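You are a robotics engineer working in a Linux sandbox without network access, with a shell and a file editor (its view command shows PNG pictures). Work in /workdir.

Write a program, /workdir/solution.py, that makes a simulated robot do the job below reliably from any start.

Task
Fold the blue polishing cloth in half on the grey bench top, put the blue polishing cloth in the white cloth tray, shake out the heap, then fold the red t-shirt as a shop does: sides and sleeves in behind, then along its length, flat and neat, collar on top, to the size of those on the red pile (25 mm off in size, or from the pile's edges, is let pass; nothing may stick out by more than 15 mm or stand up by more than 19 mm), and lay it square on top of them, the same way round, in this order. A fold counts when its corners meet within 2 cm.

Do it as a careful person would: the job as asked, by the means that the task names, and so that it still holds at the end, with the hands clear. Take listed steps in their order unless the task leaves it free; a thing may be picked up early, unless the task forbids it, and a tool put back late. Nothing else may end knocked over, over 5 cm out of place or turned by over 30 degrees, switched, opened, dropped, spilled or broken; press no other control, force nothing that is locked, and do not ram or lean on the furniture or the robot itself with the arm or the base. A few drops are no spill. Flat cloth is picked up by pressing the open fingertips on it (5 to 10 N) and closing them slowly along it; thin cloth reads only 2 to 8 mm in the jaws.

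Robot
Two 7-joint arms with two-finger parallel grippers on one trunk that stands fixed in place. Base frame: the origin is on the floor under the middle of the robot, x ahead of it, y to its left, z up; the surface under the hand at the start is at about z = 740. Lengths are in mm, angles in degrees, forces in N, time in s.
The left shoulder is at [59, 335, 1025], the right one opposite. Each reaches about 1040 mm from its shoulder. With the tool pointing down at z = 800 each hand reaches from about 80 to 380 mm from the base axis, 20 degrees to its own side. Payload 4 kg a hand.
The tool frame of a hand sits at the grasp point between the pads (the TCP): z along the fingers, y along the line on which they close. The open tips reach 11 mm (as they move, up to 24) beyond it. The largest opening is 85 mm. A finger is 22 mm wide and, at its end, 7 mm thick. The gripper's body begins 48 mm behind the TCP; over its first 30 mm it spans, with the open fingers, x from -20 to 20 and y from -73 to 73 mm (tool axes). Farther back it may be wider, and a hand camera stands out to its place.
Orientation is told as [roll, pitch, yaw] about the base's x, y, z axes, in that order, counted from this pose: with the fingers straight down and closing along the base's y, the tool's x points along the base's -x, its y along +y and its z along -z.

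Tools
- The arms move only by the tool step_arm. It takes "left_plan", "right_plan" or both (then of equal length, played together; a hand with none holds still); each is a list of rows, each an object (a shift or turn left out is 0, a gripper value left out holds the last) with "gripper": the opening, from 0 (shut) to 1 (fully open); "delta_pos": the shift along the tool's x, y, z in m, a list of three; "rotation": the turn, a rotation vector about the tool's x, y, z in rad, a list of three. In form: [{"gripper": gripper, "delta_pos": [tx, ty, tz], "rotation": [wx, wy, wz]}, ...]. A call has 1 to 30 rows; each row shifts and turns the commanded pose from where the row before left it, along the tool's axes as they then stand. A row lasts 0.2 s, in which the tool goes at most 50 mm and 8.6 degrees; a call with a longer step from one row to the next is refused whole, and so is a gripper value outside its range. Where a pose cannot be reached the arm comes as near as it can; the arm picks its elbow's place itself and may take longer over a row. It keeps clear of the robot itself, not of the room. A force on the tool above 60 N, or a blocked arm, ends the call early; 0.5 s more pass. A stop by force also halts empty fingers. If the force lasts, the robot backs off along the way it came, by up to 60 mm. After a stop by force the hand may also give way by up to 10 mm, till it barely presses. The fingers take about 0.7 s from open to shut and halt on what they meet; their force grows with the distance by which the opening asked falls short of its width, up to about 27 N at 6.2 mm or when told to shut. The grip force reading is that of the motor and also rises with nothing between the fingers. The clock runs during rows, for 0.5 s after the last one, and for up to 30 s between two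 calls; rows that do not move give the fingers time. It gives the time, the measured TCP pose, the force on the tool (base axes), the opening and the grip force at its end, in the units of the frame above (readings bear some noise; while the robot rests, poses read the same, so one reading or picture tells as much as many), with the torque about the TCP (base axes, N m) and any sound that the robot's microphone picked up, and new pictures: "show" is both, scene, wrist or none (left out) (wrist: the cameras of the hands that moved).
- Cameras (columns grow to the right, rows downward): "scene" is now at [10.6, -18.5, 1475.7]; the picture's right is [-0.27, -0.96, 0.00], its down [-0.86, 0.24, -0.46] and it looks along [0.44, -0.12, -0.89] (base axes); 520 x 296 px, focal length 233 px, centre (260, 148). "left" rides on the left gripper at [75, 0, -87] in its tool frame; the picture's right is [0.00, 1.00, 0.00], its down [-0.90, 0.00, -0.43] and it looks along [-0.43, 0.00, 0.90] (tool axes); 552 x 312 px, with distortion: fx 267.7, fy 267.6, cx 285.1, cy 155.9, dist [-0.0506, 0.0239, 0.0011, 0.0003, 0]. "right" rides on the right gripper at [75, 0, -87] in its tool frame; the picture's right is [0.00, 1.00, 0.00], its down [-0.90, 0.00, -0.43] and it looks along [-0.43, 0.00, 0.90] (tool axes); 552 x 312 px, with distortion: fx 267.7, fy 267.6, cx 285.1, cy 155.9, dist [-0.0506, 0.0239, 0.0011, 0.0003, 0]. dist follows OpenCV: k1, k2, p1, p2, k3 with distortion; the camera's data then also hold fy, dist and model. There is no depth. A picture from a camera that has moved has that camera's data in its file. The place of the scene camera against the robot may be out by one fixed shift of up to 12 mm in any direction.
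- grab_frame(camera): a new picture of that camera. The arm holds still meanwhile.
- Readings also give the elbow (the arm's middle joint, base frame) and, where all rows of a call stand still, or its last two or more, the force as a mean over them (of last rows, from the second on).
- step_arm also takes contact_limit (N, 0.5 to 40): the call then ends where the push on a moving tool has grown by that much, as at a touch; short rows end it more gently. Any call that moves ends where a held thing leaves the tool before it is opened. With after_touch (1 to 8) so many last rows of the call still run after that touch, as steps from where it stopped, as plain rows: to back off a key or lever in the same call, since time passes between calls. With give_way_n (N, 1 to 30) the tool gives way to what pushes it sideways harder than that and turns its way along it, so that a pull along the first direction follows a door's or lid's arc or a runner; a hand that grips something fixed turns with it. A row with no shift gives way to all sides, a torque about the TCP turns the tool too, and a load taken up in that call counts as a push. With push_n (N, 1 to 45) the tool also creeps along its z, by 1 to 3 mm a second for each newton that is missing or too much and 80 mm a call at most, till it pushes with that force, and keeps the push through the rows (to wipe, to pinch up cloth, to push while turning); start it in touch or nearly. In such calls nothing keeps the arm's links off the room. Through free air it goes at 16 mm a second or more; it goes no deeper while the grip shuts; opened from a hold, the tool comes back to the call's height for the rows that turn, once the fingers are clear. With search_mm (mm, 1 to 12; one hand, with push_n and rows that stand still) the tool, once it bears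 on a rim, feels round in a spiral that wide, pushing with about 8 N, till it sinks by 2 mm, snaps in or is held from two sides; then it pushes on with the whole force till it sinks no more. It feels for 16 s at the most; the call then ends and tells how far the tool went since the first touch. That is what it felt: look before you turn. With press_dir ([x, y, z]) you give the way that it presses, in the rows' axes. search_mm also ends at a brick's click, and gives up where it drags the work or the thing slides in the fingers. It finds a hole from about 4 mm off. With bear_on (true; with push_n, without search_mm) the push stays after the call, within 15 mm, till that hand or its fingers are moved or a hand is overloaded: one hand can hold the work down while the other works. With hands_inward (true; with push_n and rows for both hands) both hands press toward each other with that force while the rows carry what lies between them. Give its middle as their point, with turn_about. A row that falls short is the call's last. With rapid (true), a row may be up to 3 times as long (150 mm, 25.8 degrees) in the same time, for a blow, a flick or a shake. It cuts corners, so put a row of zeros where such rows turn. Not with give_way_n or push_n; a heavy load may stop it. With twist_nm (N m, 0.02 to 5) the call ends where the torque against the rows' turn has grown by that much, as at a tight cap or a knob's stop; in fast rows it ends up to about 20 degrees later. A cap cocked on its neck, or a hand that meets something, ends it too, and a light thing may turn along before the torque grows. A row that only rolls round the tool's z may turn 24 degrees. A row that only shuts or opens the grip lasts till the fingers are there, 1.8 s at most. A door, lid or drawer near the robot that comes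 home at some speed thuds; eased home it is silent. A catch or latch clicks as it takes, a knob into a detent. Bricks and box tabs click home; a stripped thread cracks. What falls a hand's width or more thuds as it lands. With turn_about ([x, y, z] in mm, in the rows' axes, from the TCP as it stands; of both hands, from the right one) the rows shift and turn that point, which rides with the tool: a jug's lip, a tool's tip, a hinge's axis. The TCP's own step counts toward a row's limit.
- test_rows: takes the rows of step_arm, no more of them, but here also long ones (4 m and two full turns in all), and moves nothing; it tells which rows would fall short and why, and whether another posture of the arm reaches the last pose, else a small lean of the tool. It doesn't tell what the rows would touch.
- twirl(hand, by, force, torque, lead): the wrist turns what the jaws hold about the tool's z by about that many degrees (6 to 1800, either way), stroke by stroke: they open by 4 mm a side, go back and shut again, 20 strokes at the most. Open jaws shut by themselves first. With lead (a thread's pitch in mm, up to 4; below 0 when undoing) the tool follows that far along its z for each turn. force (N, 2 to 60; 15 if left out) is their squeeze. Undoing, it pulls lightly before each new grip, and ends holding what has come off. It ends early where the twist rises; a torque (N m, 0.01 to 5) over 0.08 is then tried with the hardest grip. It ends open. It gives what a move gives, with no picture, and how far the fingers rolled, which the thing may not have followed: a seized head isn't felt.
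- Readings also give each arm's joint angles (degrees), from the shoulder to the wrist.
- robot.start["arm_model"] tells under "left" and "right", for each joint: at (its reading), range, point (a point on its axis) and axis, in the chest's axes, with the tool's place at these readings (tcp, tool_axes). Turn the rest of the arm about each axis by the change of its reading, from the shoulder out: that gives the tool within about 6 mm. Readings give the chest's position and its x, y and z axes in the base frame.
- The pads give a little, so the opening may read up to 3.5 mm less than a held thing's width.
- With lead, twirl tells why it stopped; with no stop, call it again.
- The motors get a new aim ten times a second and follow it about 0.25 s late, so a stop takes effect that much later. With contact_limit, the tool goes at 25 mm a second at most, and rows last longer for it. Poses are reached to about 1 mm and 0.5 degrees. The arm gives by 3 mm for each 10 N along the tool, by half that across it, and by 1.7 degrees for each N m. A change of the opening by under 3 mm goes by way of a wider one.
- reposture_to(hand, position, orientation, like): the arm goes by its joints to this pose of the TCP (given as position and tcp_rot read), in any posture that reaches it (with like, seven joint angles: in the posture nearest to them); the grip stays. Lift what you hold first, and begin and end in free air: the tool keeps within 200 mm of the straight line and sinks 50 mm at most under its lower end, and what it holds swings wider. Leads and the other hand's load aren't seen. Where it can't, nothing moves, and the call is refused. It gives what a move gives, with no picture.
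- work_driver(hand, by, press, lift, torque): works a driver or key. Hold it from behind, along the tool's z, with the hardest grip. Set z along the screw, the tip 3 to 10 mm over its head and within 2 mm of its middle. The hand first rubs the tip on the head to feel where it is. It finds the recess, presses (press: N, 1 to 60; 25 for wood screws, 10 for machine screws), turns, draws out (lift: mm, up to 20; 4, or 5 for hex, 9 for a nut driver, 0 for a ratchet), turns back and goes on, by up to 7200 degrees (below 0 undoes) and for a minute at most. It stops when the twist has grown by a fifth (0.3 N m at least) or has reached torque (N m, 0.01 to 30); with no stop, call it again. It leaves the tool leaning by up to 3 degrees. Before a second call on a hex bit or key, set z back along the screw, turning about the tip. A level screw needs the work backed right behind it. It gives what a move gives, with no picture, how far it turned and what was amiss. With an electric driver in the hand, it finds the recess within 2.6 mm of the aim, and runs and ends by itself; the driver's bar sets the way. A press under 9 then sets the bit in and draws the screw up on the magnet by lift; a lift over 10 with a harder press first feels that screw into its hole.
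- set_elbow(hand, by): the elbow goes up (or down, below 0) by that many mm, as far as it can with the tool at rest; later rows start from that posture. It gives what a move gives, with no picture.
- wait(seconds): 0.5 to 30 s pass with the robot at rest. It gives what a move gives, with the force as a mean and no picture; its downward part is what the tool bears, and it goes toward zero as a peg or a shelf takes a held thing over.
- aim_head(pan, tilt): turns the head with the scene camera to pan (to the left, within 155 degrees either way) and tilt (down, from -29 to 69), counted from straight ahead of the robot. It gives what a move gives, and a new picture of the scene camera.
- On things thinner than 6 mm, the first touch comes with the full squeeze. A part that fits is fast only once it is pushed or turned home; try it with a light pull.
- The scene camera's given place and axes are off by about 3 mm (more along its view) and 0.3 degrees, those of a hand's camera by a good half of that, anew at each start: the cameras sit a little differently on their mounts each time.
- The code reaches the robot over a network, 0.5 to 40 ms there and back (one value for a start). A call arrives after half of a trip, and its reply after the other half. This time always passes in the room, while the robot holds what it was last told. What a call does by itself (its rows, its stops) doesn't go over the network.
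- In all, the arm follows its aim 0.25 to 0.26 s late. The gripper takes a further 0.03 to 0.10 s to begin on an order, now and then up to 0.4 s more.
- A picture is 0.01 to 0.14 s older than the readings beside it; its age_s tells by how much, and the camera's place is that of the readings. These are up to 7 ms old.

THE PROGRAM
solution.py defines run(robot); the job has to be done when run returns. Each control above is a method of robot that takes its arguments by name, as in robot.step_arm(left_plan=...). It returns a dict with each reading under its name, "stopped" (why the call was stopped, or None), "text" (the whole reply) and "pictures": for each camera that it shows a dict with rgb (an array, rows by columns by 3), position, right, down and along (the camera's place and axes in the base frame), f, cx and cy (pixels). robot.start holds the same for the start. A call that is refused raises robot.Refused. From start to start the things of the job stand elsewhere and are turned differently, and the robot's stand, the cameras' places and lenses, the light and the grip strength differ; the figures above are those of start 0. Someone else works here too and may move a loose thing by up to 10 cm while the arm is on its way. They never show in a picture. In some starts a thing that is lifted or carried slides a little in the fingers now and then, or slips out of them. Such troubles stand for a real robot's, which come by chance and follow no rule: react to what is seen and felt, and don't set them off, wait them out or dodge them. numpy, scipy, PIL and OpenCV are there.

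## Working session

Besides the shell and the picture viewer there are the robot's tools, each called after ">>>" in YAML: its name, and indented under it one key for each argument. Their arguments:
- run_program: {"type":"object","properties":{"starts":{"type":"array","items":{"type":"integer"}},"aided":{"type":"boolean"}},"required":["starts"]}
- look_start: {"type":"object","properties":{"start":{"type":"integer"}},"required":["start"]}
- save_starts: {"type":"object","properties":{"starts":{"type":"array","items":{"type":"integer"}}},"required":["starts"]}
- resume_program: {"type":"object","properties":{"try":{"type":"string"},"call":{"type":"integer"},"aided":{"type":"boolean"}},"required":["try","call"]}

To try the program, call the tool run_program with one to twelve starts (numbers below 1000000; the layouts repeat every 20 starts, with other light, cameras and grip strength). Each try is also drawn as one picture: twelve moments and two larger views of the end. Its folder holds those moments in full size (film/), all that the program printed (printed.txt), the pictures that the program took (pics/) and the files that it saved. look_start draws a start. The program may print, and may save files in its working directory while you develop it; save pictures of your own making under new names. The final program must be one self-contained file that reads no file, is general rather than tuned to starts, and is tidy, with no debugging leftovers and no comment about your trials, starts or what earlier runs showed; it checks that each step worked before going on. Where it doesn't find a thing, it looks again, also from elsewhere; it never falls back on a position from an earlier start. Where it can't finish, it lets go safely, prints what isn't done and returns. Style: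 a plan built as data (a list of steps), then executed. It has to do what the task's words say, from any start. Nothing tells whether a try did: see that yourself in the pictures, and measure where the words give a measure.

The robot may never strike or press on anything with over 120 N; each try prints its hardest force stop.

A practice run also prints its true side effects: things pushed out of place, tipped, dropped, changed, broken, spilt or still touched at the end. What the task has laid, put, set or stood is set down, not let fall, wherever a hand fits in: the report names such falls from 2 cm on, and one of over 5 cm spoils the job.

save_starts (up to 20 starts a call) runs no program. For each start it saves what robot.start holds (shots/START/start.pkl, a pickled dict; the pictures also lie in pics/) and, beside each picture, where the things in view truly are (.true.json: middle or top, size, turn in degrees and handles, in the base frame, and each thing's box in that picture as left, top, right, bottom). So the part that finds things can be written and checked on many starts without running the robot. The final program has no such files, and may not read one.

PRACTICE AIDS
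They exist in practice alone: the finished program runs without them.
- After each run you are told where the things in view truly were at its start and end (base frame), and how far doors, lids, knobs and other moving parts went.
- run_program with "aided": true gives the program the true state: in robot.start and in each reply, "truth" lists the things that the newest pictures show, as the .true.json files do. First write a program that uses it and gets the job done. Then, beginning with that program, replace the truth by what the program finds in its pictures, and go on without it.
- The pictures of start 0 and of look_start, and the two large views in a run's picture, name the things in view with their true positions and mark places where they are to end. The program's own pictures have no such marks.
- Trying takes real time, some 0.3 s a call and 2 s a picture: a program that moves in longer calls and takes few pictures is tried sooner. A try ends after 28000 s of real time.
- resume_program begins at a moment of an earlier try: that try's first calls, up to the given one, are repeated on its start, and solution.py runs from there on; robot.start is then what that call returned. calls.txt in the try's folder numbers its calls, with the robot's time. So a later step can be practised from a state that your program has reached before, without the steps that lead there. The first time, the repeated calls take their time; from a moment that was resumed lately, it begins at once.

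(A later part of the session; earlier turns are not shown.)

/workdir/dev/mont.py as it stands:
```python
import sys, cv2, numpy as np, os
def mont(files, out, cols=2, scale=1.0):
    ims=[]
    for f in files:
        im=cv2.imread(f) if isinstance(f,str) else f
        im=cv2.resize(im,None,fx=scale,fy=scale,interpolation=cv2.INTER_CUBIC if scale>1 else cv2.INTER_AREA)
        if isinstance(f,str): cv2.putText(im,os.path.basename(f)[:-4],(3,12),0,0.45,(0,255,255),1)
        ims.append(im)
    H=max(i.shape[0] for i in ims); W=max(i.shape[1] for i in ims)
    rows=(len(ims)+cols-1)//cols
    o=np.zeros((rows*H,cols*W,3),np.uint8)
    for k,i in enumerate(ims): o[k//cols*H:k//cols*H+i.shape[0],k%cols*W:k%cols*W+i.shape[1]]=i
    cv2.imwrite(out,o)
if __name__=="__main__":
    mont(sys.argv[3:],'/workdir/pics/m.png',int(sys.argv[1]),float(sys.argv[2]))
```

View /workdir/pics/m.png

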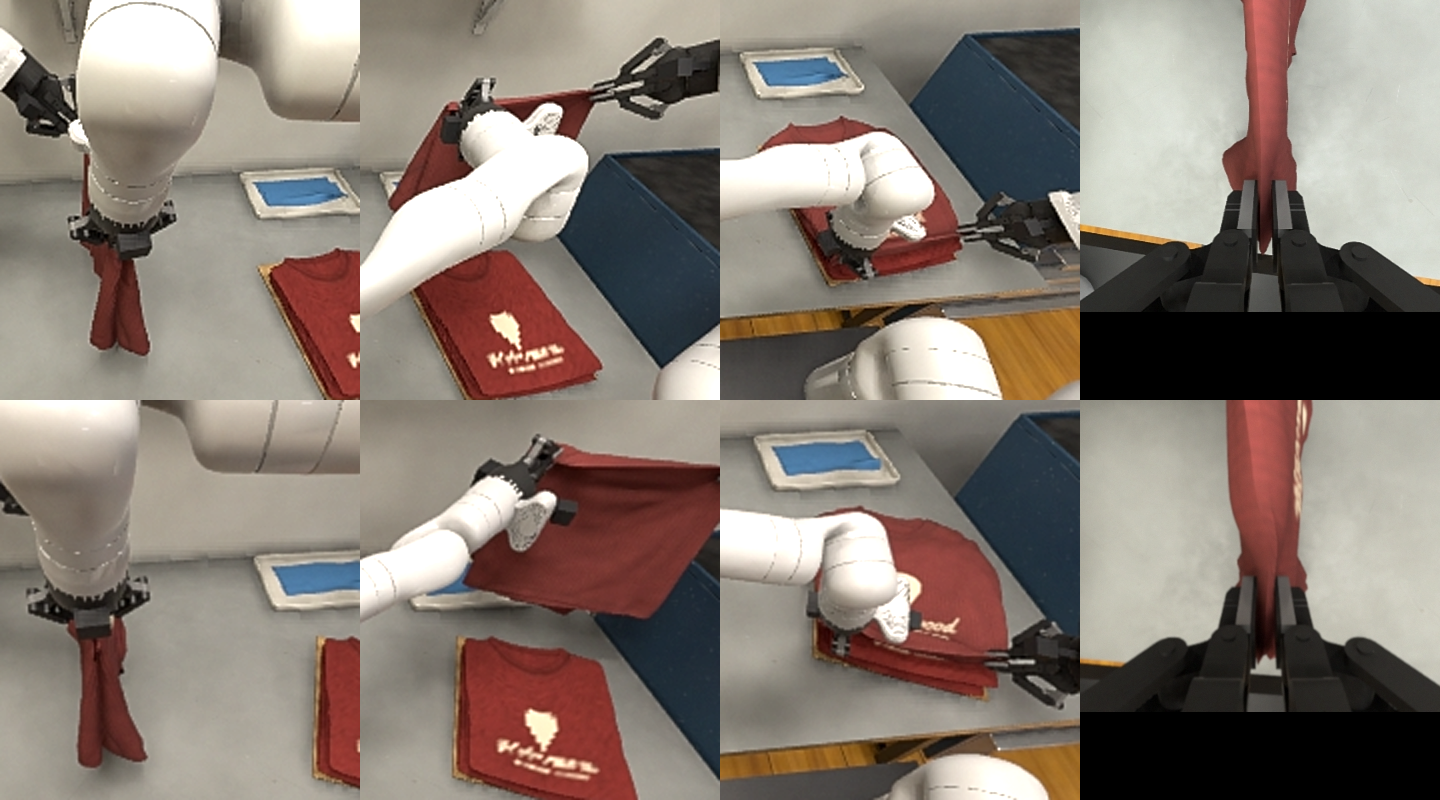

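```bash
cd /workdir; H0=40 python dev/tv.py 0.62 5 012:10:3 012:10:4 012:10:5 012:16:3 012:16:4  012:14:4 012:14:5 012:14:6 012:13:5 012:13:9 012:19:5 012:19:6 012:11:5 012:11:6 012:17:4; sed -n '/STEP lay_flat/,/FAILED/p' runs/012_start14/log.txt | grep -E 'T shirt|spread/carry' | sed 's/ F\[[^]]*\]//g' | cut -c1-170
```

```text
   T shirt [[333,-319,760],[624,8,754],[329,463,758],[728,-43,741]] neck [629,298,742] top 778.0 open 0.6
[138 1216s t=328.3] spread/carry 30 | l [642,352,1408] o3.0 j[-50,11,-30,66,-51,62,-3] | r [341,226,1411] o2.5 j[53,5,-2,72,-26,37,-93]
   T shirt [[305,394,818],[621,408,797],[713,354,1251],[284,233,1237]] neck [510,258,1385] top 1421.0 open 0.1
[139 1245s t=331.8] spread/carry 15 | l [668,516,1409] o3.0 j[-54,29,-27,40,-47,76,14] | r [349,480,1406] o2.5 j[74,37,12,35,-17,28,-127]
   T shirt [[338,573,813],[644,546,799],[717,494,1258],[305,488,1243]] neck [519,475,1373] top 1426.0 open 0.1
[140 1320s t=339.2] spread/carry 30 | l [680,-93,800] o3.0 j[32,64,-7,47,7,54,-53] | r [355,-100,800] o2.5 j[19,30,-6,138,-108,15,18]
   T shirt [[315,469,747],[677,459,756],[754,32,741],[282,41,741]] neck [515,-121,755] top 802.0 open 0.7
[141 1329s t=340.1] spread/carry 2 | l [680,-116,774] o3.0 j[34,69,-6,41,7,56,-54] | r [354,-121,775] o2.5 j[22,34,2,139,-114,19,28]
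   T shirt [[316,468,749],[677,459,756],[759,29,741],[282,41,741]] neck [513,-142,744] top 783.0 open 0.7
   T shirt [[317,465,754],[677,459,756],[764,19,742],[282,25,741]] neck [519,-148,743] top 777.0 open 0.7
[152 1492s t=374.5] spread/carry 30 | l [590,276,1407] o2.3 j[-49,57,-146,75,79,78,60] | r [375,23,1414] o3.7 j[21,-11,0,85,-54,59,6]
   T shirt [[695,227,818],[431,-29,822],[353,-15,1218],[615,277,1255]] neck [462,153,1387] top 1427.0 open 0.1
[153 1542s t=379.4] spread/carry 22 | l [669,498,1410] o2.3 j[-51,60,-150,43,82,87,147] | r [346,498,1401] o3.7 j[71,38,0,38,-2,18,-100]
   T shirt [[773,468,815],[355,462,798],[283,531,1224],[732,522,1282]] neck [512,517,1387] top 1419.0 open 0.1
[154 1608s t=386.1] spread/carry 30 | l [614,-141,794] o2.3 j[22,85,-92,46,93,85,93] | r [287,-114,794] o3.7 j[32,26,-6,138,-23,8,-46]
   T shirt [[757,364,750],[364,391,742],[227,24,748],[686,-14,745]] neck [442,-93,779] top 801.0 open 0.7
[155 1616s t=386.9] spread/carry 1 | l [611,-163,773] o2.3 j[26,87,-92,39,94,85,95] | r [286,-135,771] o3.7 j[33,31,-4,139,-22,6,-45]
   T shirt [[758,362,750],[359,383,742],[226,16,749],[688,-36,746]] neck [438,-125,774] top 795.0 open 0.7
   T shirt [[758,362,750],[359,383,742],[226,16,748],[691,-28,746]] neck [438,-131,744] top 793.0 open 0.7
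   T shirt [[344,-314,765],[551,-19,750],[350,468,750],[798,-51,750]] neck [669,288,742] top 771.0 open 0.7
[216 2326s t=537.7] spread/carry 30 | l [644,352,1409] o2.4 j[-48,11,-28,66,-52,61,-2] | r [334,226,1411] o2.9 j[45,4,-12,72,-24,37,-95]
   T shirt [[307,345,818],[602,399,790],[678,444,1248],[293,214,1249]] neck [510,257,1388] top 1423.0 open 0.1
[217 2351s t=541.2] spread/carry 15 | l [667,517,1411] o2.4 j[-53,29,-25,40,-49,77,14] | r [342,479,1407] o2.9 j[71,37,3,36,-5,27,-132]
   T shirt [[333,550,817],[642,541,792],[712,594,1250],[303,465,1256]] neck [518,468,1382] top 1426.0 open 0.1
[218 2399s t=547.6] spread/carry 29 | l [684,-115,774] o2.4 j[34,69,-6,40,7,57,-54] | r [354,-123,774] o2.3 j[-8,42,-41,138,-52,-12,-33]
   T shirt [[288,464,752],[661,474,759],[753,66,764],[316,3,741]] neck [517,-143,743] top 782.0 open 0.8
```

View /workdir/pics/m.png

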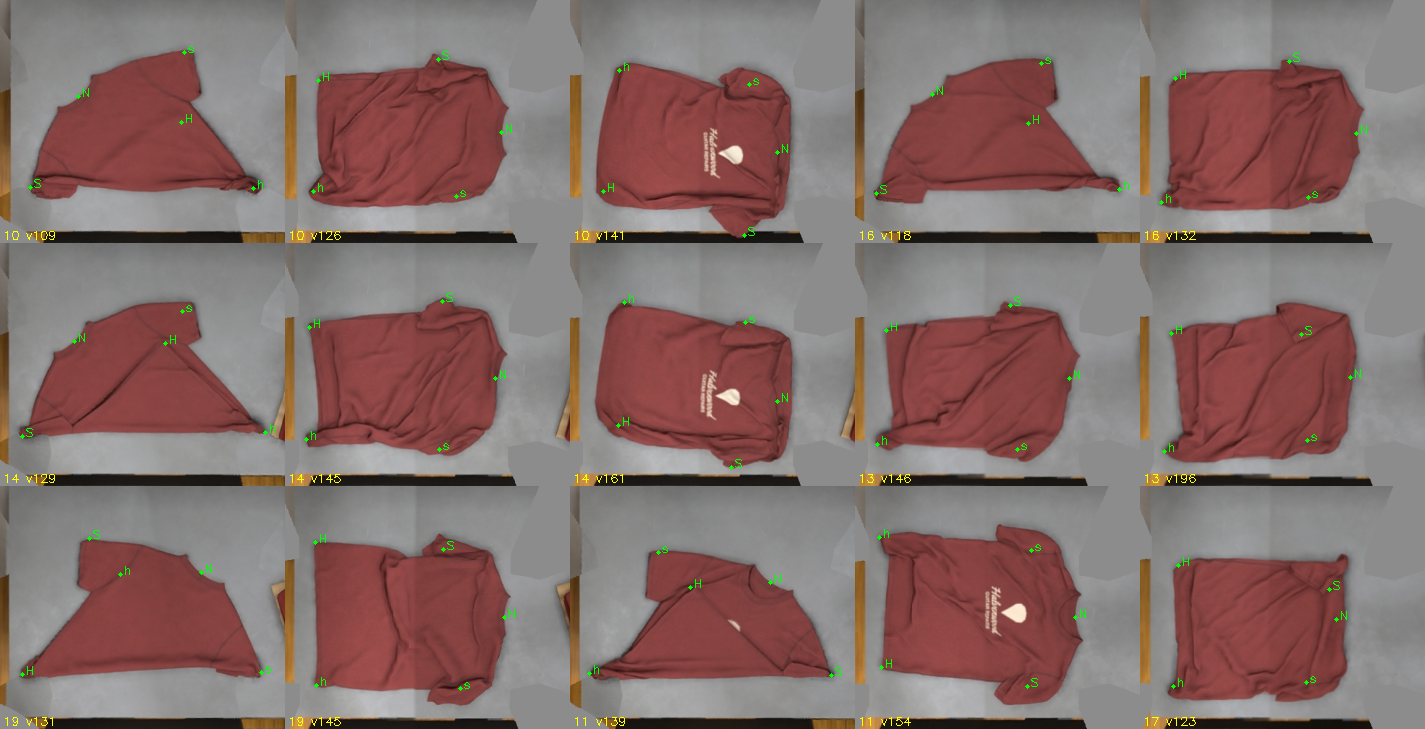

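```bash
cd /workdir; cat dev/e6.py; for n in 0 1 2 3 4 5 6 7; do grep -h RESULT runs/008_start$n/log.txt | sed 's/RESULT //' | tr -s ' ' | cut -c1-80 | tr '\n' ';'; echo; done; for n in 8 9 10 11 12 13 14 15 16 17 18 19; do echo -n "$n: "; sed -n '/STEP fold_cloth/,/STEP park/p' runs/012_start$n/log.txt | grep -E 'T blue|stow_cloth/pinch 9|STEP stow' | sed -E 's/.*gap (\S+) (\S+).*/\1\2/; s/.* (o[0-9.]+) .* (o[0-9.]+) .*/\1 \2/; s/STEP stow.*/|/' | tail -n +3 | tr '\n' ' '; echo; done
```

```text
_v = start_no() % 20
V = dict(w1=36, force=8, roll=25)
GR = [(22, 40, 0, 7), (30, 48, 0, 7), (30, 48, 4, 7), (38, 56, 2, 7), (28, 50, 20, 4), (24, 50, 45, 4), (30, 48, 10, 3), (22, 60, 55, 3)]

def regrip(self, depth, w, roll, force):
    cloth = self.cloth
    box = cloth.box()
    half = box.width / 2 - 28
    grips = {h: self.edge_grip(h, box.point(-box.length / 2, SIDE[h] * half), box.way, depth, w, roll) for h in HANDS}
    grips = {h: g._replace(R=g.R @ (self.HALVES[1] if g.R[:, 1] @ aim(90)[:, 1] < 0 else np.eye(3))) for h, g in grips.items()}
    rim = max(self.tray.point(a * TRAY_LENGTH / 2, b * TRAY_WIDTH / 2)[0] for a in (1, -1) for b in (1, -1))
    middle = vec(max(620, rim + 110), 60, BENCH_Z)
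    ends = {h: (middle + SIDE[h] * half * LEFT, turn(LEFT, -max(30, roll)) @ aim(90, 10 - 10 * SIDE[h])) for h in HANDS}
    legs = self.laying(grips, ends, -AHEAD, box.length - depth + 10, 15)
    self.pinch(grips, legs, None, force)
    self.carry(legs[0])
    log("RESULT held", self.opening("left"), self.opening("right"))
    self.snap("left")
    self.carry(*legs[1:])
    self.release({h: -0.5 * AHEAD for h in HANDS}, 24)

def run(robot):
    j = ShirtJob(robot)
    j.call("aim_head", pan=-5, tilt=50)
    j.find_tray(); j.fold_cloth()
    for i in range(4):
        g = GR[(_v + 3 * i) % 8]
        log("RESULT variant", g)
        try:
            regrip(j, *g)
        except Failed as e:
            log("RESULT FAILED", e)
            j.let_go()
        j.cloth = j.find_cloth(j.close_up("left", vec(700, 70, BENCH_Z), 330, 0))

def fake_released(F, names, L, R):
    import fake
    F.P['blue'] = fake.rect((L + R) / 2 + (45, 0), 0, 125, 250)
variant (22, 40, 0, 7);held 2.2 2.7;variant (38, 56, 2, 7);held 8.7 3.4;variant (30, 48, 10, 3);held 2.2 7.3;variant (30, 48, 0, 7);held 2.3 8.0;
variant (30, 48, 0, 7);FAILED the robot stopped (stopped in row 4 (left hand): the held thing left the ;variant (28, 50, 20, 4);held 1.9 3.0;variant (22, 60, 55, 3);held 1.8 1.7;variant (30, 48, 4, 7);held 1.7 1.7;
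variant (30, 48, 4, 7);held 2.6 3.2;variant (24, 50, 45, 4);held 2.1 2.8;variant (22, 40, 0, 7);held 2.3 2.5;variant (38, 56, 2, 7);held 3.3 2.8;
variant (38, 56, 2, 7);held 2.5 2.8;variant (30, 48, 10, 3);held 3.6 3.3;variant (30, 48, 0, 7);held 2.9 3.3;variant (28, 50, 20, 4);held 3.5 3.6;
variant (28, 50, 20, 4);held 2.3 2.0;variant (22, 60, 55, 3);held 2.2 2.0;variant (30, 48, 4, 7);held 2.5 3.4;variant (24, 50, 45, 4);held 2.3 1.8;
variant (24, 50, 45, 4);held 1.7 2.4;variant (22, 40, 0, 7);held 2.5 2.0;variant (38, 56, 2, 7);held 2.8 3.2;variant (30, 48, 10, 3);held 2.0 2.9;
variant (30, 48, 10, 3);held 2.3 2.2;variant (30, 48, 0, 7);held 2.0 2.9;variant (28, 50, 20, 4);held 2.5 2.7;variant (22, 60, 55, 3);held 2.2 1.7;
variant (22, 60, 55, 3);FAILED the left hand holds nothing;variant (30, 48, 4, 7);held 2.3 2.3;variant (24, 50, 45, 4);held 2.1 1.6;variant (22, 40, 0, 7);held 2.3 1.6;
8: | o2.1 o6.5 [6,0,-2][1,1,-3] [6,6,-2][11,6,-2] [5,6,-2][12,6,-2] 
9: | o2.6 o2.0 [6,0,-2][-4,-1,-1] [7,2,-2][2,1,-2] [7,2,-2][3,1,-2] 
10: [3,7,-2][3,0,-2] | o2.3 o3.5 [2,8,-2][14,8,-2] [1,14,-2][-8,15,-10] 
11: | o2.4 o4.5 [3,11,-2][14,11,-2] [4,17,-2][26,16,0] [4,17,-2][27,16,0] 
12: | o3.5 o3.0 [2,11,-2][11,10,-2] [1,19,-1][33,17,0] [1,20,-1][33,17,0] 
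13: | o2.0 o1.8 [4,0,-2][4,-7,-29] [5,5,-2][6,-6,-23] [4,5,-2][2,-4,-19] 
14: | o2.4 o1.8 [3,3,-2][3,3,-2] [6,1,-2][-4,-2,-2] [6,0,-2][-3,-2,-2] 
15: | o2.2 o7.2 [4,1,-2][2,2,-1] [6,4,-2][2,3,-2] [4,3,-2][2,2,-2] | o2.4 o6.9 [4,3,-2][2,4,-2] [6,5,-2][1,2,-1] [5,3,-2][1,2,-1] | o2.5 o1.8 [4,4,-2][1,3,-1] [5,7,-2][12,6,-3] [5,7,-2][12,6,-2] 
16: | o2.4 o6.6 [1,14,-2][10,13,0] [2,19,-2][18,17,0] 
17: | o2.7 o2.3 [5,1,-2][1,1,-10] [5,4,-2][7,-2,-21] [5,4,-2][5,0,-16] 
18: | o2.4 o6.3 [5,0,-2][-3,0,-2] [7,3,-2][-2,0,-2] [5,1,-2][-2,0,-2] | o5.7 o7.0 [4,1,-2][-2,0,-2] [9,1,-2][0,0,-2] [9,0,-2][1,0,-2] 
19: | o1.9 o4.9 [6,2,-2][2,1,-1] [9,0,-2][-1,-2,-2] [9,0,-2][-1,-3,-2] 
```

```bash
cd /workdir; wc -l src/*.py dev/*.py; cat src/a_head.py src/b_motion.py
```

```text
    88 src/a_head.py
   351 src/b_motion.py
   197 src/c_vision.py
   138 src/d_skills.py
    96 src/e_job.py
    72 src/f_cloth.py
   269 src/g_shirt.py
    44 dev/base0.py
    12 dev/bv.py
    80 dev/dbg.py
     9 dev/dv.py
    42 dev/e2.py
    99 dev/e3.py
    78 dev/e4.py
    19 dev/e5.py
    39 dev/e6.py
    23 dev/e7.py
    31 dev/e8.py
     4 dev/ed.py
   102 dev/fake.py
    10 dev/hv.py
    11 dev/k1.py
    24 dev/k2.py
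   116 dev/lib.py
    15 dev/mont.py
    17 dev/pv.py
    16 dev/t1.py
    12 dev/t2.py
    15 dev/t3.py
    15 dev/t4.py
    10 dev/t5.py
    18 dev/t6.py
     8 dev/t7.py
    14 dev/t8.py
    21 dev/tv.py
     7 dev/va.py
    15 dev/views.py
    30 dev/vis.py
  2167 total
import itertools
from collections import namedtuple

import cv2
import numpy as np
from scipy import ndimage, optimize
from scipy.spatial import cKDTree
from scipy.spatial.transform import Rotation as Rot

HANDS = ("left", "right")
SIDE = {"left": 1.0, "right": -1.0}
OTHER = {"left": "right", "right": "left"}
AHEAD, LEFT, UP = np.eye(3)
FINGERS_DOWN = np.diag([-1.0, 1.0, -1.0])
WIDE = 85.0

# The fixed furniture, in mm in the base frame.
BENCH_Z = 740.0
BENCH_NEAR, BENCH_FAR, BENCH_RIGHT, BENCH_LEFT = 208.0, 988.0, -830.0, 500.0
SHELF_X, SHELF_LEFT, SHELF_Z = 775.0, 230.0, 1305.0


class Failed(Exception):
    """A step did not work."""


# ---------------------------------------------------------------- geometry

def vec(*v):
    return np.array(v, float)


def norm(v):
    return float(np.linalg.norm(v))


def unit(v):
    return np.asarray(v, float) / max(norm(v), 1e-9)


def at(p, z=BENCH_Z):
    return vec(p[0], p[1], z)


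def flat(v):
    return unit(at(v, 0.0))


def across(v):
    """The level direction a quarter turn to the left of v."""
    return vec(-v[1], v[0], 0.0)


def heading(v):
    return float(np.degrees(np.arctan2(v[1], v[0])))


def toward(angle):
    return vec(np.cos(np.radians(angle)), np.sin(np.radians(angle)), 0.0)


def wrap(angle, period=360.0):
    return (angle + period / 2) % period - period / 2


def turn(axis, angle):
    return Rot.from_rotvec(unit(axis) * np.radians(angle)).as_matrix()


def blend(R0, R1, s):
    return R0 @ Rot.from_rotvec(Rot.from_matrix(R0.T @ R1).as_rotvec() * s).as_matrix()


def aim(azimuth=0.0, tilt=0.0, spin=0.0):
    """Tool axes with the fingers leaning by tilt toward azimuth and closing across that way."""
    return Rot.from_euler("ZYZ", [azimuth, -tilt, 180 + spin], degrees=True).as_matrix() @ FINGERS_DOWN


def tip_reach(opening):
    """How far the fingertips stand beyond the TCP at this opening."""
    return 24.2 - 57.15 * (1 - np.sqrt(1 - ((opening / 2 - 6) / 57.15) ** 2))


def tips_at(p, R, opening=0.0):
    """The pose that has the fingertips centred over p and their lowest edge at its height."""
    tcp = p - tip_reach(opening) * R[:, 2] + 7 * at(R[:, 0], 0) * np.clip(5 * R[2, 0], -1, 1)
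    tcp[2] += 13 * abs(R[2, 0]) + (opening / 2 + 7) * abs(R[2, 1])
    return tcp, R, opening


# ---------------------------------------------------------------- arms

class Chain:
    """Kinematics of one arm."""

    UPPER, FORE, TOOL = 421.0, 314.5, 309.5
    RADII = np.array([55] * 6 + [48] * 4 + [50] * 4 + [42, 16, 32, 36], float)

    def __init__(self, start, hand):
        model = start["arm_model"][hand]
        chest = vec(*start["chest position"])
        self.side = SIDE[hand]
        self.q0 = np.radians(model["at"])
        self.low, self.high = np.radians(model["range"]).T
        self.points = np.array(model["point"]) + chest
        self.axes = np.array([unit(a) for a in model["axis"]])
        self.skew = np.array([np.cross(np.eye(3), a) for a in self.axes])
        self.tcp = np.array(model["tcp"]) + chest
        self.R = Rot.from_matrix(np.array(model["tool_axes"]).T).as_matrix()
        self.shoulder = at(self.points[0], self.points[1][2])

    def forward(self, q):
        d = (q - self.q0)[:, None, None]
        turns = np.eye(3) + np.sin(d) * self.skew + (1 - np.cos(d)) * (self.skew @ self.skew)
        R, t = np.eye(3), np.zeros(3)
        points, axes = np.empty((7, 3)), np.empty((7, 3))
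        for i in range(7):
            points[i], axes[i] = R @ self.points[i] + t, R @ self.axes[i]
            R = R @ turns[i]
            t = points[i] - R @ self.points[i]
        return R @ self.tcp + t, R @ self.R, points, axes

    def follow(self, q, p, R, rounds=5):
        """The joints after the least motion from q to the pose, and by how many mm it is missed."""
        for i in range(rounds + 1):
            p1, R1, points, axes = self.forward(q)
            D = R @ R1.T
            e = np.r_[(p - p1) / 300, (D[2, 1] - D[1, 2]) / 2, (D[0, 2] - D[2, 0]) / 2, (D[1, 0] - D[0, 1]) / 2]
            if norm(e) < 2e-3 or i == rounds:
                return q, 300 * norm(e)
            a, r = axes.T, (p1 - points).T / 300
            J = np.vstack([a[[1, 2, 0]] * r[[2, 0, 1]] - a[[2, 0, 1]] * r[[1, 2, 0]], a])
            for _ in range(2):
                wanted = q + J.T @ np.linalg.solve(J @ J.T + 1e-3 * np.eye(6), e)
                stuck = (wanted < q) & (q <= self.low) | (wanted > q) & (q >= self.high)
                if not stuck.any():
                    break
                J[:, stuck] = 0
            q = np.clip(q + (wanted - q) / max(1, 2 * norm(wanted - q)), self.low, self.high)

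    def elbow(self, span, swivel=0.0):
        """The upper arm for a wrist that is span from the shoulder, swung outward by swivel from on top."""
        d, axis = norm(span), unit(span)
        along = np.clip((d * d + self.UPPER ** 2 - self.FORE ** 2) / (2 * d), -self.UPPER, self.UPPER)
        out = np.cross(axis, unit(across(span + 0.6 * max(0, span[2]) * AHEAD)))
        out = unit(out if swivel == 0 else turn(axis, -self.side * swivel) @ out)
        return along * axis + np.sqrt(self.UPPER ** 2 - along ** 2) * out

    def postures(self, p, R):
        """Joint angles that reach the pose, for several places of the elbow."""
        span = p - self.TOOL * R[:, 2] - self.shoulder
        if not 240 < norm(span) < self.UPPER + self.FORE - 2:
            return []
        found = []
        for swivel in (-25, 1, 20, 40, 60, 80, 100):
            upper = self.elbow(span, swivel)
            z, fore = unit(upper), unit(span - upper)
            y = unit(np.cross(z, fore))
            a = Rot.from_matrix(np.c_[np.cross(y, z), y, z]).as_euler("ZYZ")
            wrist = np.c_[np.cross(y, fore), y, fore].T @ R @ np.diag([-1.0, -1.0, 1.0])
            b = Rot.from_matrix(wrist).as_euler("ZYZ")
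            for c in (b, b * (1, -1, 1) + (np.pi, 0, np.pi)):
                s = self.side
                q = wrap(vec(-s * a[0], a[1], s * a[2], np.arccos(z @ fore), s * c[0], c[1], s * c[2]), 2 * np.pi)
                q, miss = self.follow(q, p, R, 12)
                if miss < 2:
                    found.append(q)
        return found

    def spheres(self, q):
        """Centres of spheres (sized as in RADII) that cover the arm, the gripper and its camera."""
        p, R, points, _ = self.forward(q)
        elbow, wrist = points[3], p - self.TOOL * R[:, 2]
        tool = np.array([[0, 0, -309], [0, 0, -245], [0, 0, -185], [0, 0, -125], [0, 0, -65], [0, 0, -5],
                         [75, 0, -100], [55, 0, -170]], float)
        return np.vstack([np.linspace(self.shoulder, elbow, 6), np.linspace(elbow, wrist, 6)[1:-1], p + tool @ R.T])

    def strain(self, qs, balls):
        """How near a run of postures comes to the joints' ends, the furniture and the trunk."""
        room = np.degrees(np.minimum(qs - self.low, self.high - qs)).min(0)
        cost = (np.maximum(0, 1 - room / vec(20, 10, 20, 5, 20, 8, 20)) ** 2).sum() * 30
        body = np.delete(balls, 15, 1)
        radii = np.delete(self.RADII, 15)
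        cost += max(0, BENCH_Z + 45 - (body[:, :12, 2] - radii[:12]).min())
        cost += max(0, BENCH_Z + 15 - (body[:, 15:, 2] - radii[15:]).min())
        cost += max(0, (body[..., 0] + radii).max() - BENCH_FAR)
        into_shelf = ((balls - vec(SHELF_X, SHELF_LEFT, SHELF_Z)) * vec(1, -1, 1)).min(-1) + self.RADII
        cost += 2 * max(0, into_shelf.max() + 15)
        cost += max(0, 110 - (np.hypot(body[:, 2:, 0], body[:, 2:, 1]) - radii[2:]).min())
        return cost + np.abs(np.diff(qs, axis=0)).max(1).sum() * 0.6


def leg(speed=48.0, rows=1, **poses):
    """A straight piece of a path: per hand (position, axes, opening); speed is in mm a row."""
    return {"speed": speed, "rows": rows, "poses": poses}


def between(a, b, s):
    return a[0] + (b[0] - a[0]) * s, blend(a[1], b[1], s), a[2] + (b[2] - a[2]) * s


def degrees_apart(R0, R1):
    return np.degrees(np.arccos(np.clip((np.trace(R0.T @ R1) - 1) / 2, -1, 1)))


def clearance(a, b):
    """The least gap between the spheres of two arms."""
    return (np.linalg.norm(a[..., None, :] - b[..., None, :, :], axis=-1) - Chain.RADII[:, None] - Chain.RADII).min()


class Arms:
    """Moves both hands along paths of absolute poses. A gripper works as well turned by half a turn
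    about its fingers; self.half says for each hand which way round it is used at present."""

    HALVES = (np.eye(3), np.diag([-1.0, -1.0, 1.0]))
    JOINT_STEP = np.radians(9.5)

    def __init__(self, robot):
        self.robot = robot
        self.last = robot.start
        self.chain = {h: Chain(robot.start, h) for h in HANDS}
        self.half = {h: np.eye(3) for h in HANDS}
        self.pose = {}
        for h in HANDS:
            self.adopt(h)

    def opening(self, h):
        return self.last[h + "_opening"]

    def force(self, h):
        return vec(*self.last.get(h + "_mean force", self.last[h + "_wrist_force"]))

    def joints(self, h):
        return np.radians(self.last[h + "_joint angles"])

    def position(self, h):
        return vec(*self.last[h + "_position"])

    def axes(self, h):
        return Rot.from_euler("xyz", self.last[h + "_tcp_rot"], degrees=True).as_matrix() @ FINGERS_DOWN

    def tips(self, h):
        p, R, opening = self.pose[h]
        return p - tips_at(vec(0, 0, 0), R, opening)[0]

    def holds(self, h):
        return self.pose[h][2] == 0 and self.opening(h) > 0.8

    def adopt(self, h, opening=None):
        """Takes the measured pose as the commanded one, as the robot does after a stop."""
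        if opening is None:
            shut = self.opening(h) < 12 or self.last[h + "_finger_force"] > 15
            opening = 0.0 if shut else min(WIDE, self.opening(h))
        self.pose[h] = (self.position(h), self.axes(h) @ self.half[h], opening)

    def shifted(self, h, by=0.0, opening=None):
        p, R, w = self.pose[h]
        return p + by, R, w if opening is None else opening

    def awkwardness(self, h, p, R, point=(0, 0, 24)):
        """0 if an arm easily brings that point of its tool to p with these axes, else more."""
        chain = self.chain[h]
        wrist = p - R @ (vec(*point) + Chain.TOOL * UP)
        span = wrist - chain.shoulder
        d, bend = norm(span), np.degrees(np.arccos(0.999 * unit(span - chain.elbow(span)) @ R[:, 2]))
        room = min(norm(wrist[:2]), norm((wrist - self.chain[OTHER[h]].shoulder)[:2]))
        return max(0, 0.7 * (d - 690), 5 * (d - 712), 5 * (275 - d), 3 * (bend - 102), 5 * (190 - room),
                   (170 - wrist[0]) * np.clip(-SIDE[h] * wrist[1] / 100, 0, 2))

    def reaching(self, h, p, azimuth=None, tilt=0.0, point=(0, 0, 24)):
        """Tool axes that lean along azimuth, as nearly by tilt as lets that point of the tool reach p."""
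        azimuth = heading(p - self.chain[h].shoulder) if azimuth is None else azimuth

        def cost(t):
            return abs(t - tilt) + self.awkwardness(h, p, aim(azimuth, t), point)

        return aim(azimuth, tilt if cost(tilt) == 0 else min(tilt + np.arange(-70, 71, 1.5), key=cost))

    def nearest(self, h, p, R):
        """The tool axes nearest to R with which the fingertips reach p."""
        def bent(v):
            return R @ Rot.from_rotvec(np.radians([v[0], v[1], 0])).as_matrix()

        if self.awkwardness(h, p, R) == 0:
            return R
        return bent(optimize.minimize(lambda v: norm(v) + self.awkwardness(h, p, bent(v)), (0, 0), method="Nelder-Mead",
                                      tol=0.5, options={"initial_simplex": [(0, 0), (15, 0), (0, 15)]}).x)

    def call(self, name, **arguments):
        reply = getattr(self.robot, name)(**arguments)
        if "left_position" in reply:
            self.last = reply
        return reply

    @staticmethod
    def pieces(start, legs, most_turn=8.4):
        """For each leg: its first poses, its last poses and the number of rows that it needs."""
        for piece in legs:
            end = {**start, **piece["poses"]}
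            need = max(max(norm(end[h][0] - start[h][0]) / piece["speed"],
                           degrees_apart(start[h][1], end[h][1]) / most_turn) for h in HANDS)
            yield start, end, max(piece["rows"], int(np.ceil(need - 1e-6)))
            start = end

    def rows(self, legs, rapid=False):
        """The poses row by row, slowed where a joint would have to turn too fast."""
        q = {h: self.joints(h) for h in HANDS}
        rows = []
        for start, end, n in self.pieces(dict(self.pose), legs, 25.0 if rapid else 8.4):
            grid = np.linspace(0, 1, 2 * n + 1)
            time = np.full(2 * n, 0.5)
            for h in HANDS:
                if start[h] is not end[h] and not rapid:
                    for i, s in enumerate(grid):
                        p, R, _ = between(start[h], end[h], s)
                        before, q[h] = q[h], self.chain[h].follow(q[h], p, R @ self.half[h])[0]
                        if i:
                            time[i - 1] = max(time[i - 1], min(4, np.abs(q[h] - before).max() / self.JOINT_STEP))
            clock = np.r_[0, np.cumsum(time)]
            for t in np.linspace(0, clock[-1], int(np.ceil(clock[-1] - 1e-6)) + 1)[1:]:
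                rows.append({h: between(start[h], end[h], np.interp(t, clock, grid)) for h in HANDS})
        return rows

    def go(self, *legs, **options):
        """Runs the legs. Returns the reason if the robot stopped on the way."""
        hands = [h for h in HANDS if any(h in piece["poses"] for piece in legs)]
        rows = self.rows(legs, options.get("rapid", False))
        while rows:
            plans = {h + "_plan": [] for h in hands}
            for row in rows[:30]:
                for h in hands:
                    (p0, R0, _), (p1, R1, opening) = self.pose[h], row[h]
                    R0, R1 = R0 @ self.half[h], R1 @ self.half[h]
                    plans[h + "_plan"].append({"gripper": float(np.clip(opening / WIDE, 0, 1)),
                                               "delta_pos": (R0.T @ (p1 - p0) / 1000).tolist(),
                                               "rotation": Rot.from_matrix(R0.T @ R1).as_rotvec().tolist()})
                    self.pose[h] = row[h]
            stopped = self.call("step_arm", **plans, **options)["stopped"]
            for h in HANDS:
                if stopped:
                    self.adopt(h)
                elif norm(self.position(h) - self.pose[h][0]) > 4 + 1.5 * norm(self.force(h)):
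                    self.adopt(h, self.pose[h][2])
            if stopped:
                return stopped
            rows = rows[30:] and self.rows([leg(49.0, **rows[30])]) + rows[31:]
        return None

    def move(self, *legs, **options):
        """Runs legs on which nothing should stop the robot."""
        stopped = self.go(*legs, **options)
        if stopped:
            raise Failed(f"the robot stopped ({stopped})")

    def options(self, h, legs, halves):
        """Ways for one arm to run the legs, as (cost, half turn, posture to begin in, spheres)."""
        chain, now = self.chain[h], self.joints(h)
        first = {**self.pose, **legs[0]["poses"]}
        coarse = [{**piece, "speed": max(70.0, piece["speed"]), "rows": 1} for piece in legs[1:]]
        rest, rapid = [], [False] * 12
        for piece, (a, b, n) in zip(coarse, self.pieces(first, coarse, 14.0)):
            rest += [between(a[h], b[h], s) for s in np.linspace(0, 1, n + 1)[1:]]
            rapid += [piece["speed"] > 70] * n

        def trace(q, poses, half):
            qs, worst = [q], 0.0
            for p, R, _ in poses:
                if worst < 40:
                    q, miss = chain.follow(q, p, R @ half)
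                    worst = max(worst, miss)
                qs.append(q)
            return qs, worst

        def option(half, q):
            if q is None:
                here = (self.pose[h][0], self.pose[h][1] @ self.half[h] @ half, 0.0)
                qs, miss = trace(now, [between(here, first[h], s) for s in np.linspace(0, 1, 13)[1:]] + rest, half)
            else:
                qs, miss = trace(q, rest, half)
                qs = list(np.linspace(now, q, 13))[:-1] + qs
            balls = np.array([chain.spheres(x) for x in qs[1:]])
            haste = np.degrees(np.abs(np.diff(qs, axis=0))[rapid].max(initial=0))
            cost = chain.strain(np.array(qs), balls) + 5 * max(0, miss - 2) + 2 * max(0, haste - 11)
            cost += 2 * qs[12][2] ** 2 + (0 if q is None else 4)
            return cost, half, q, balls

        if h not in legs[0]["poses"]:
            return [option(self.half[h], None)]
        found = [option(half, q) for half in halves for q in [None] + chain.postures(first[h][0], first[h][1] @ half)]
        return sorted(found, key=lambda way: way[0])[:12]

    def choose(self, legs, halves=HALVES):
        """The cost of the best pair of ways for both arms, and that pair."""
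        best = None
        for pair in itertools.product(*(self.options(h, legs, halves) for h in HANDS)):
            cost = pair[0][0] + pair[1][0] + 30 * max(0, 1 - clearance(pair[0][3], pair[1][3]) / 50) ** 2
            if best is None or cost < best[0]:
                best = cost, dict(zip(HANDS, pair))
        return best

    def begin(self, legs, halves=HALVES):
        """Runs the first leg, through free air, into postures from which all the others can follow."""
        cost, ways = self.choose(legs, halves)
        first = legs[0]["poses"]
        for h in first:
            p, R, opening = self.pose[h]
            self.pose[h], self.half[h] = (p, R @ self.half[h] @ ways[h][1], opening), ways[h][1]
        direct = {h: first[h] for h in first if ways[h][2] is None}
        if len(direct) == len(first):
            self.go(leg(**direct))
        else:
            order = sorted(first, key=lambda h: -min(clearance(ways[h][3][:12], ways[OTHER[h]][3][0]),
                                                     clearance(ways[h][3][11], ways[OTHER[h]][3][:12])))
            for h in order + order[:1]:
                if self.arrived({h: first[h]}, 10):
                    continue
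                if h in direct:
                    self.go(leg(**direct))
                else:
                    self.reposture(h, first[h], ways[h][2])
        if len(direct) < len(first) or not self.arrived(first, 4):
            self.go(legs[0])
        if not self.arrived(first, 15):
            raise Failed("a hand cannot get to its place")
        return cost

    def arrived(self, poses, within):
        return all(norm(self.position(h) - p) < within and degrees_apart(self.axes(h) @ self.half[h], R) < within / 2
                   for h, (p, R, _) in poses.items())

    def reposture(self, h, pose, q):
        angles = Rot.from_matrix(pose[1] @ self.half[h] @ FINGERS_DOWN).as_euler("xyz", degrees=True)
        try:
            self.call("reposture_to", hand=h, position=pose[0].tolist(), orientation=angles.tolist(),
                      like=np.degrees(q).tolist())
        except self.robot.Refused:
            return False
        self.adopt(h, self.pose[h][2])
        return True
```

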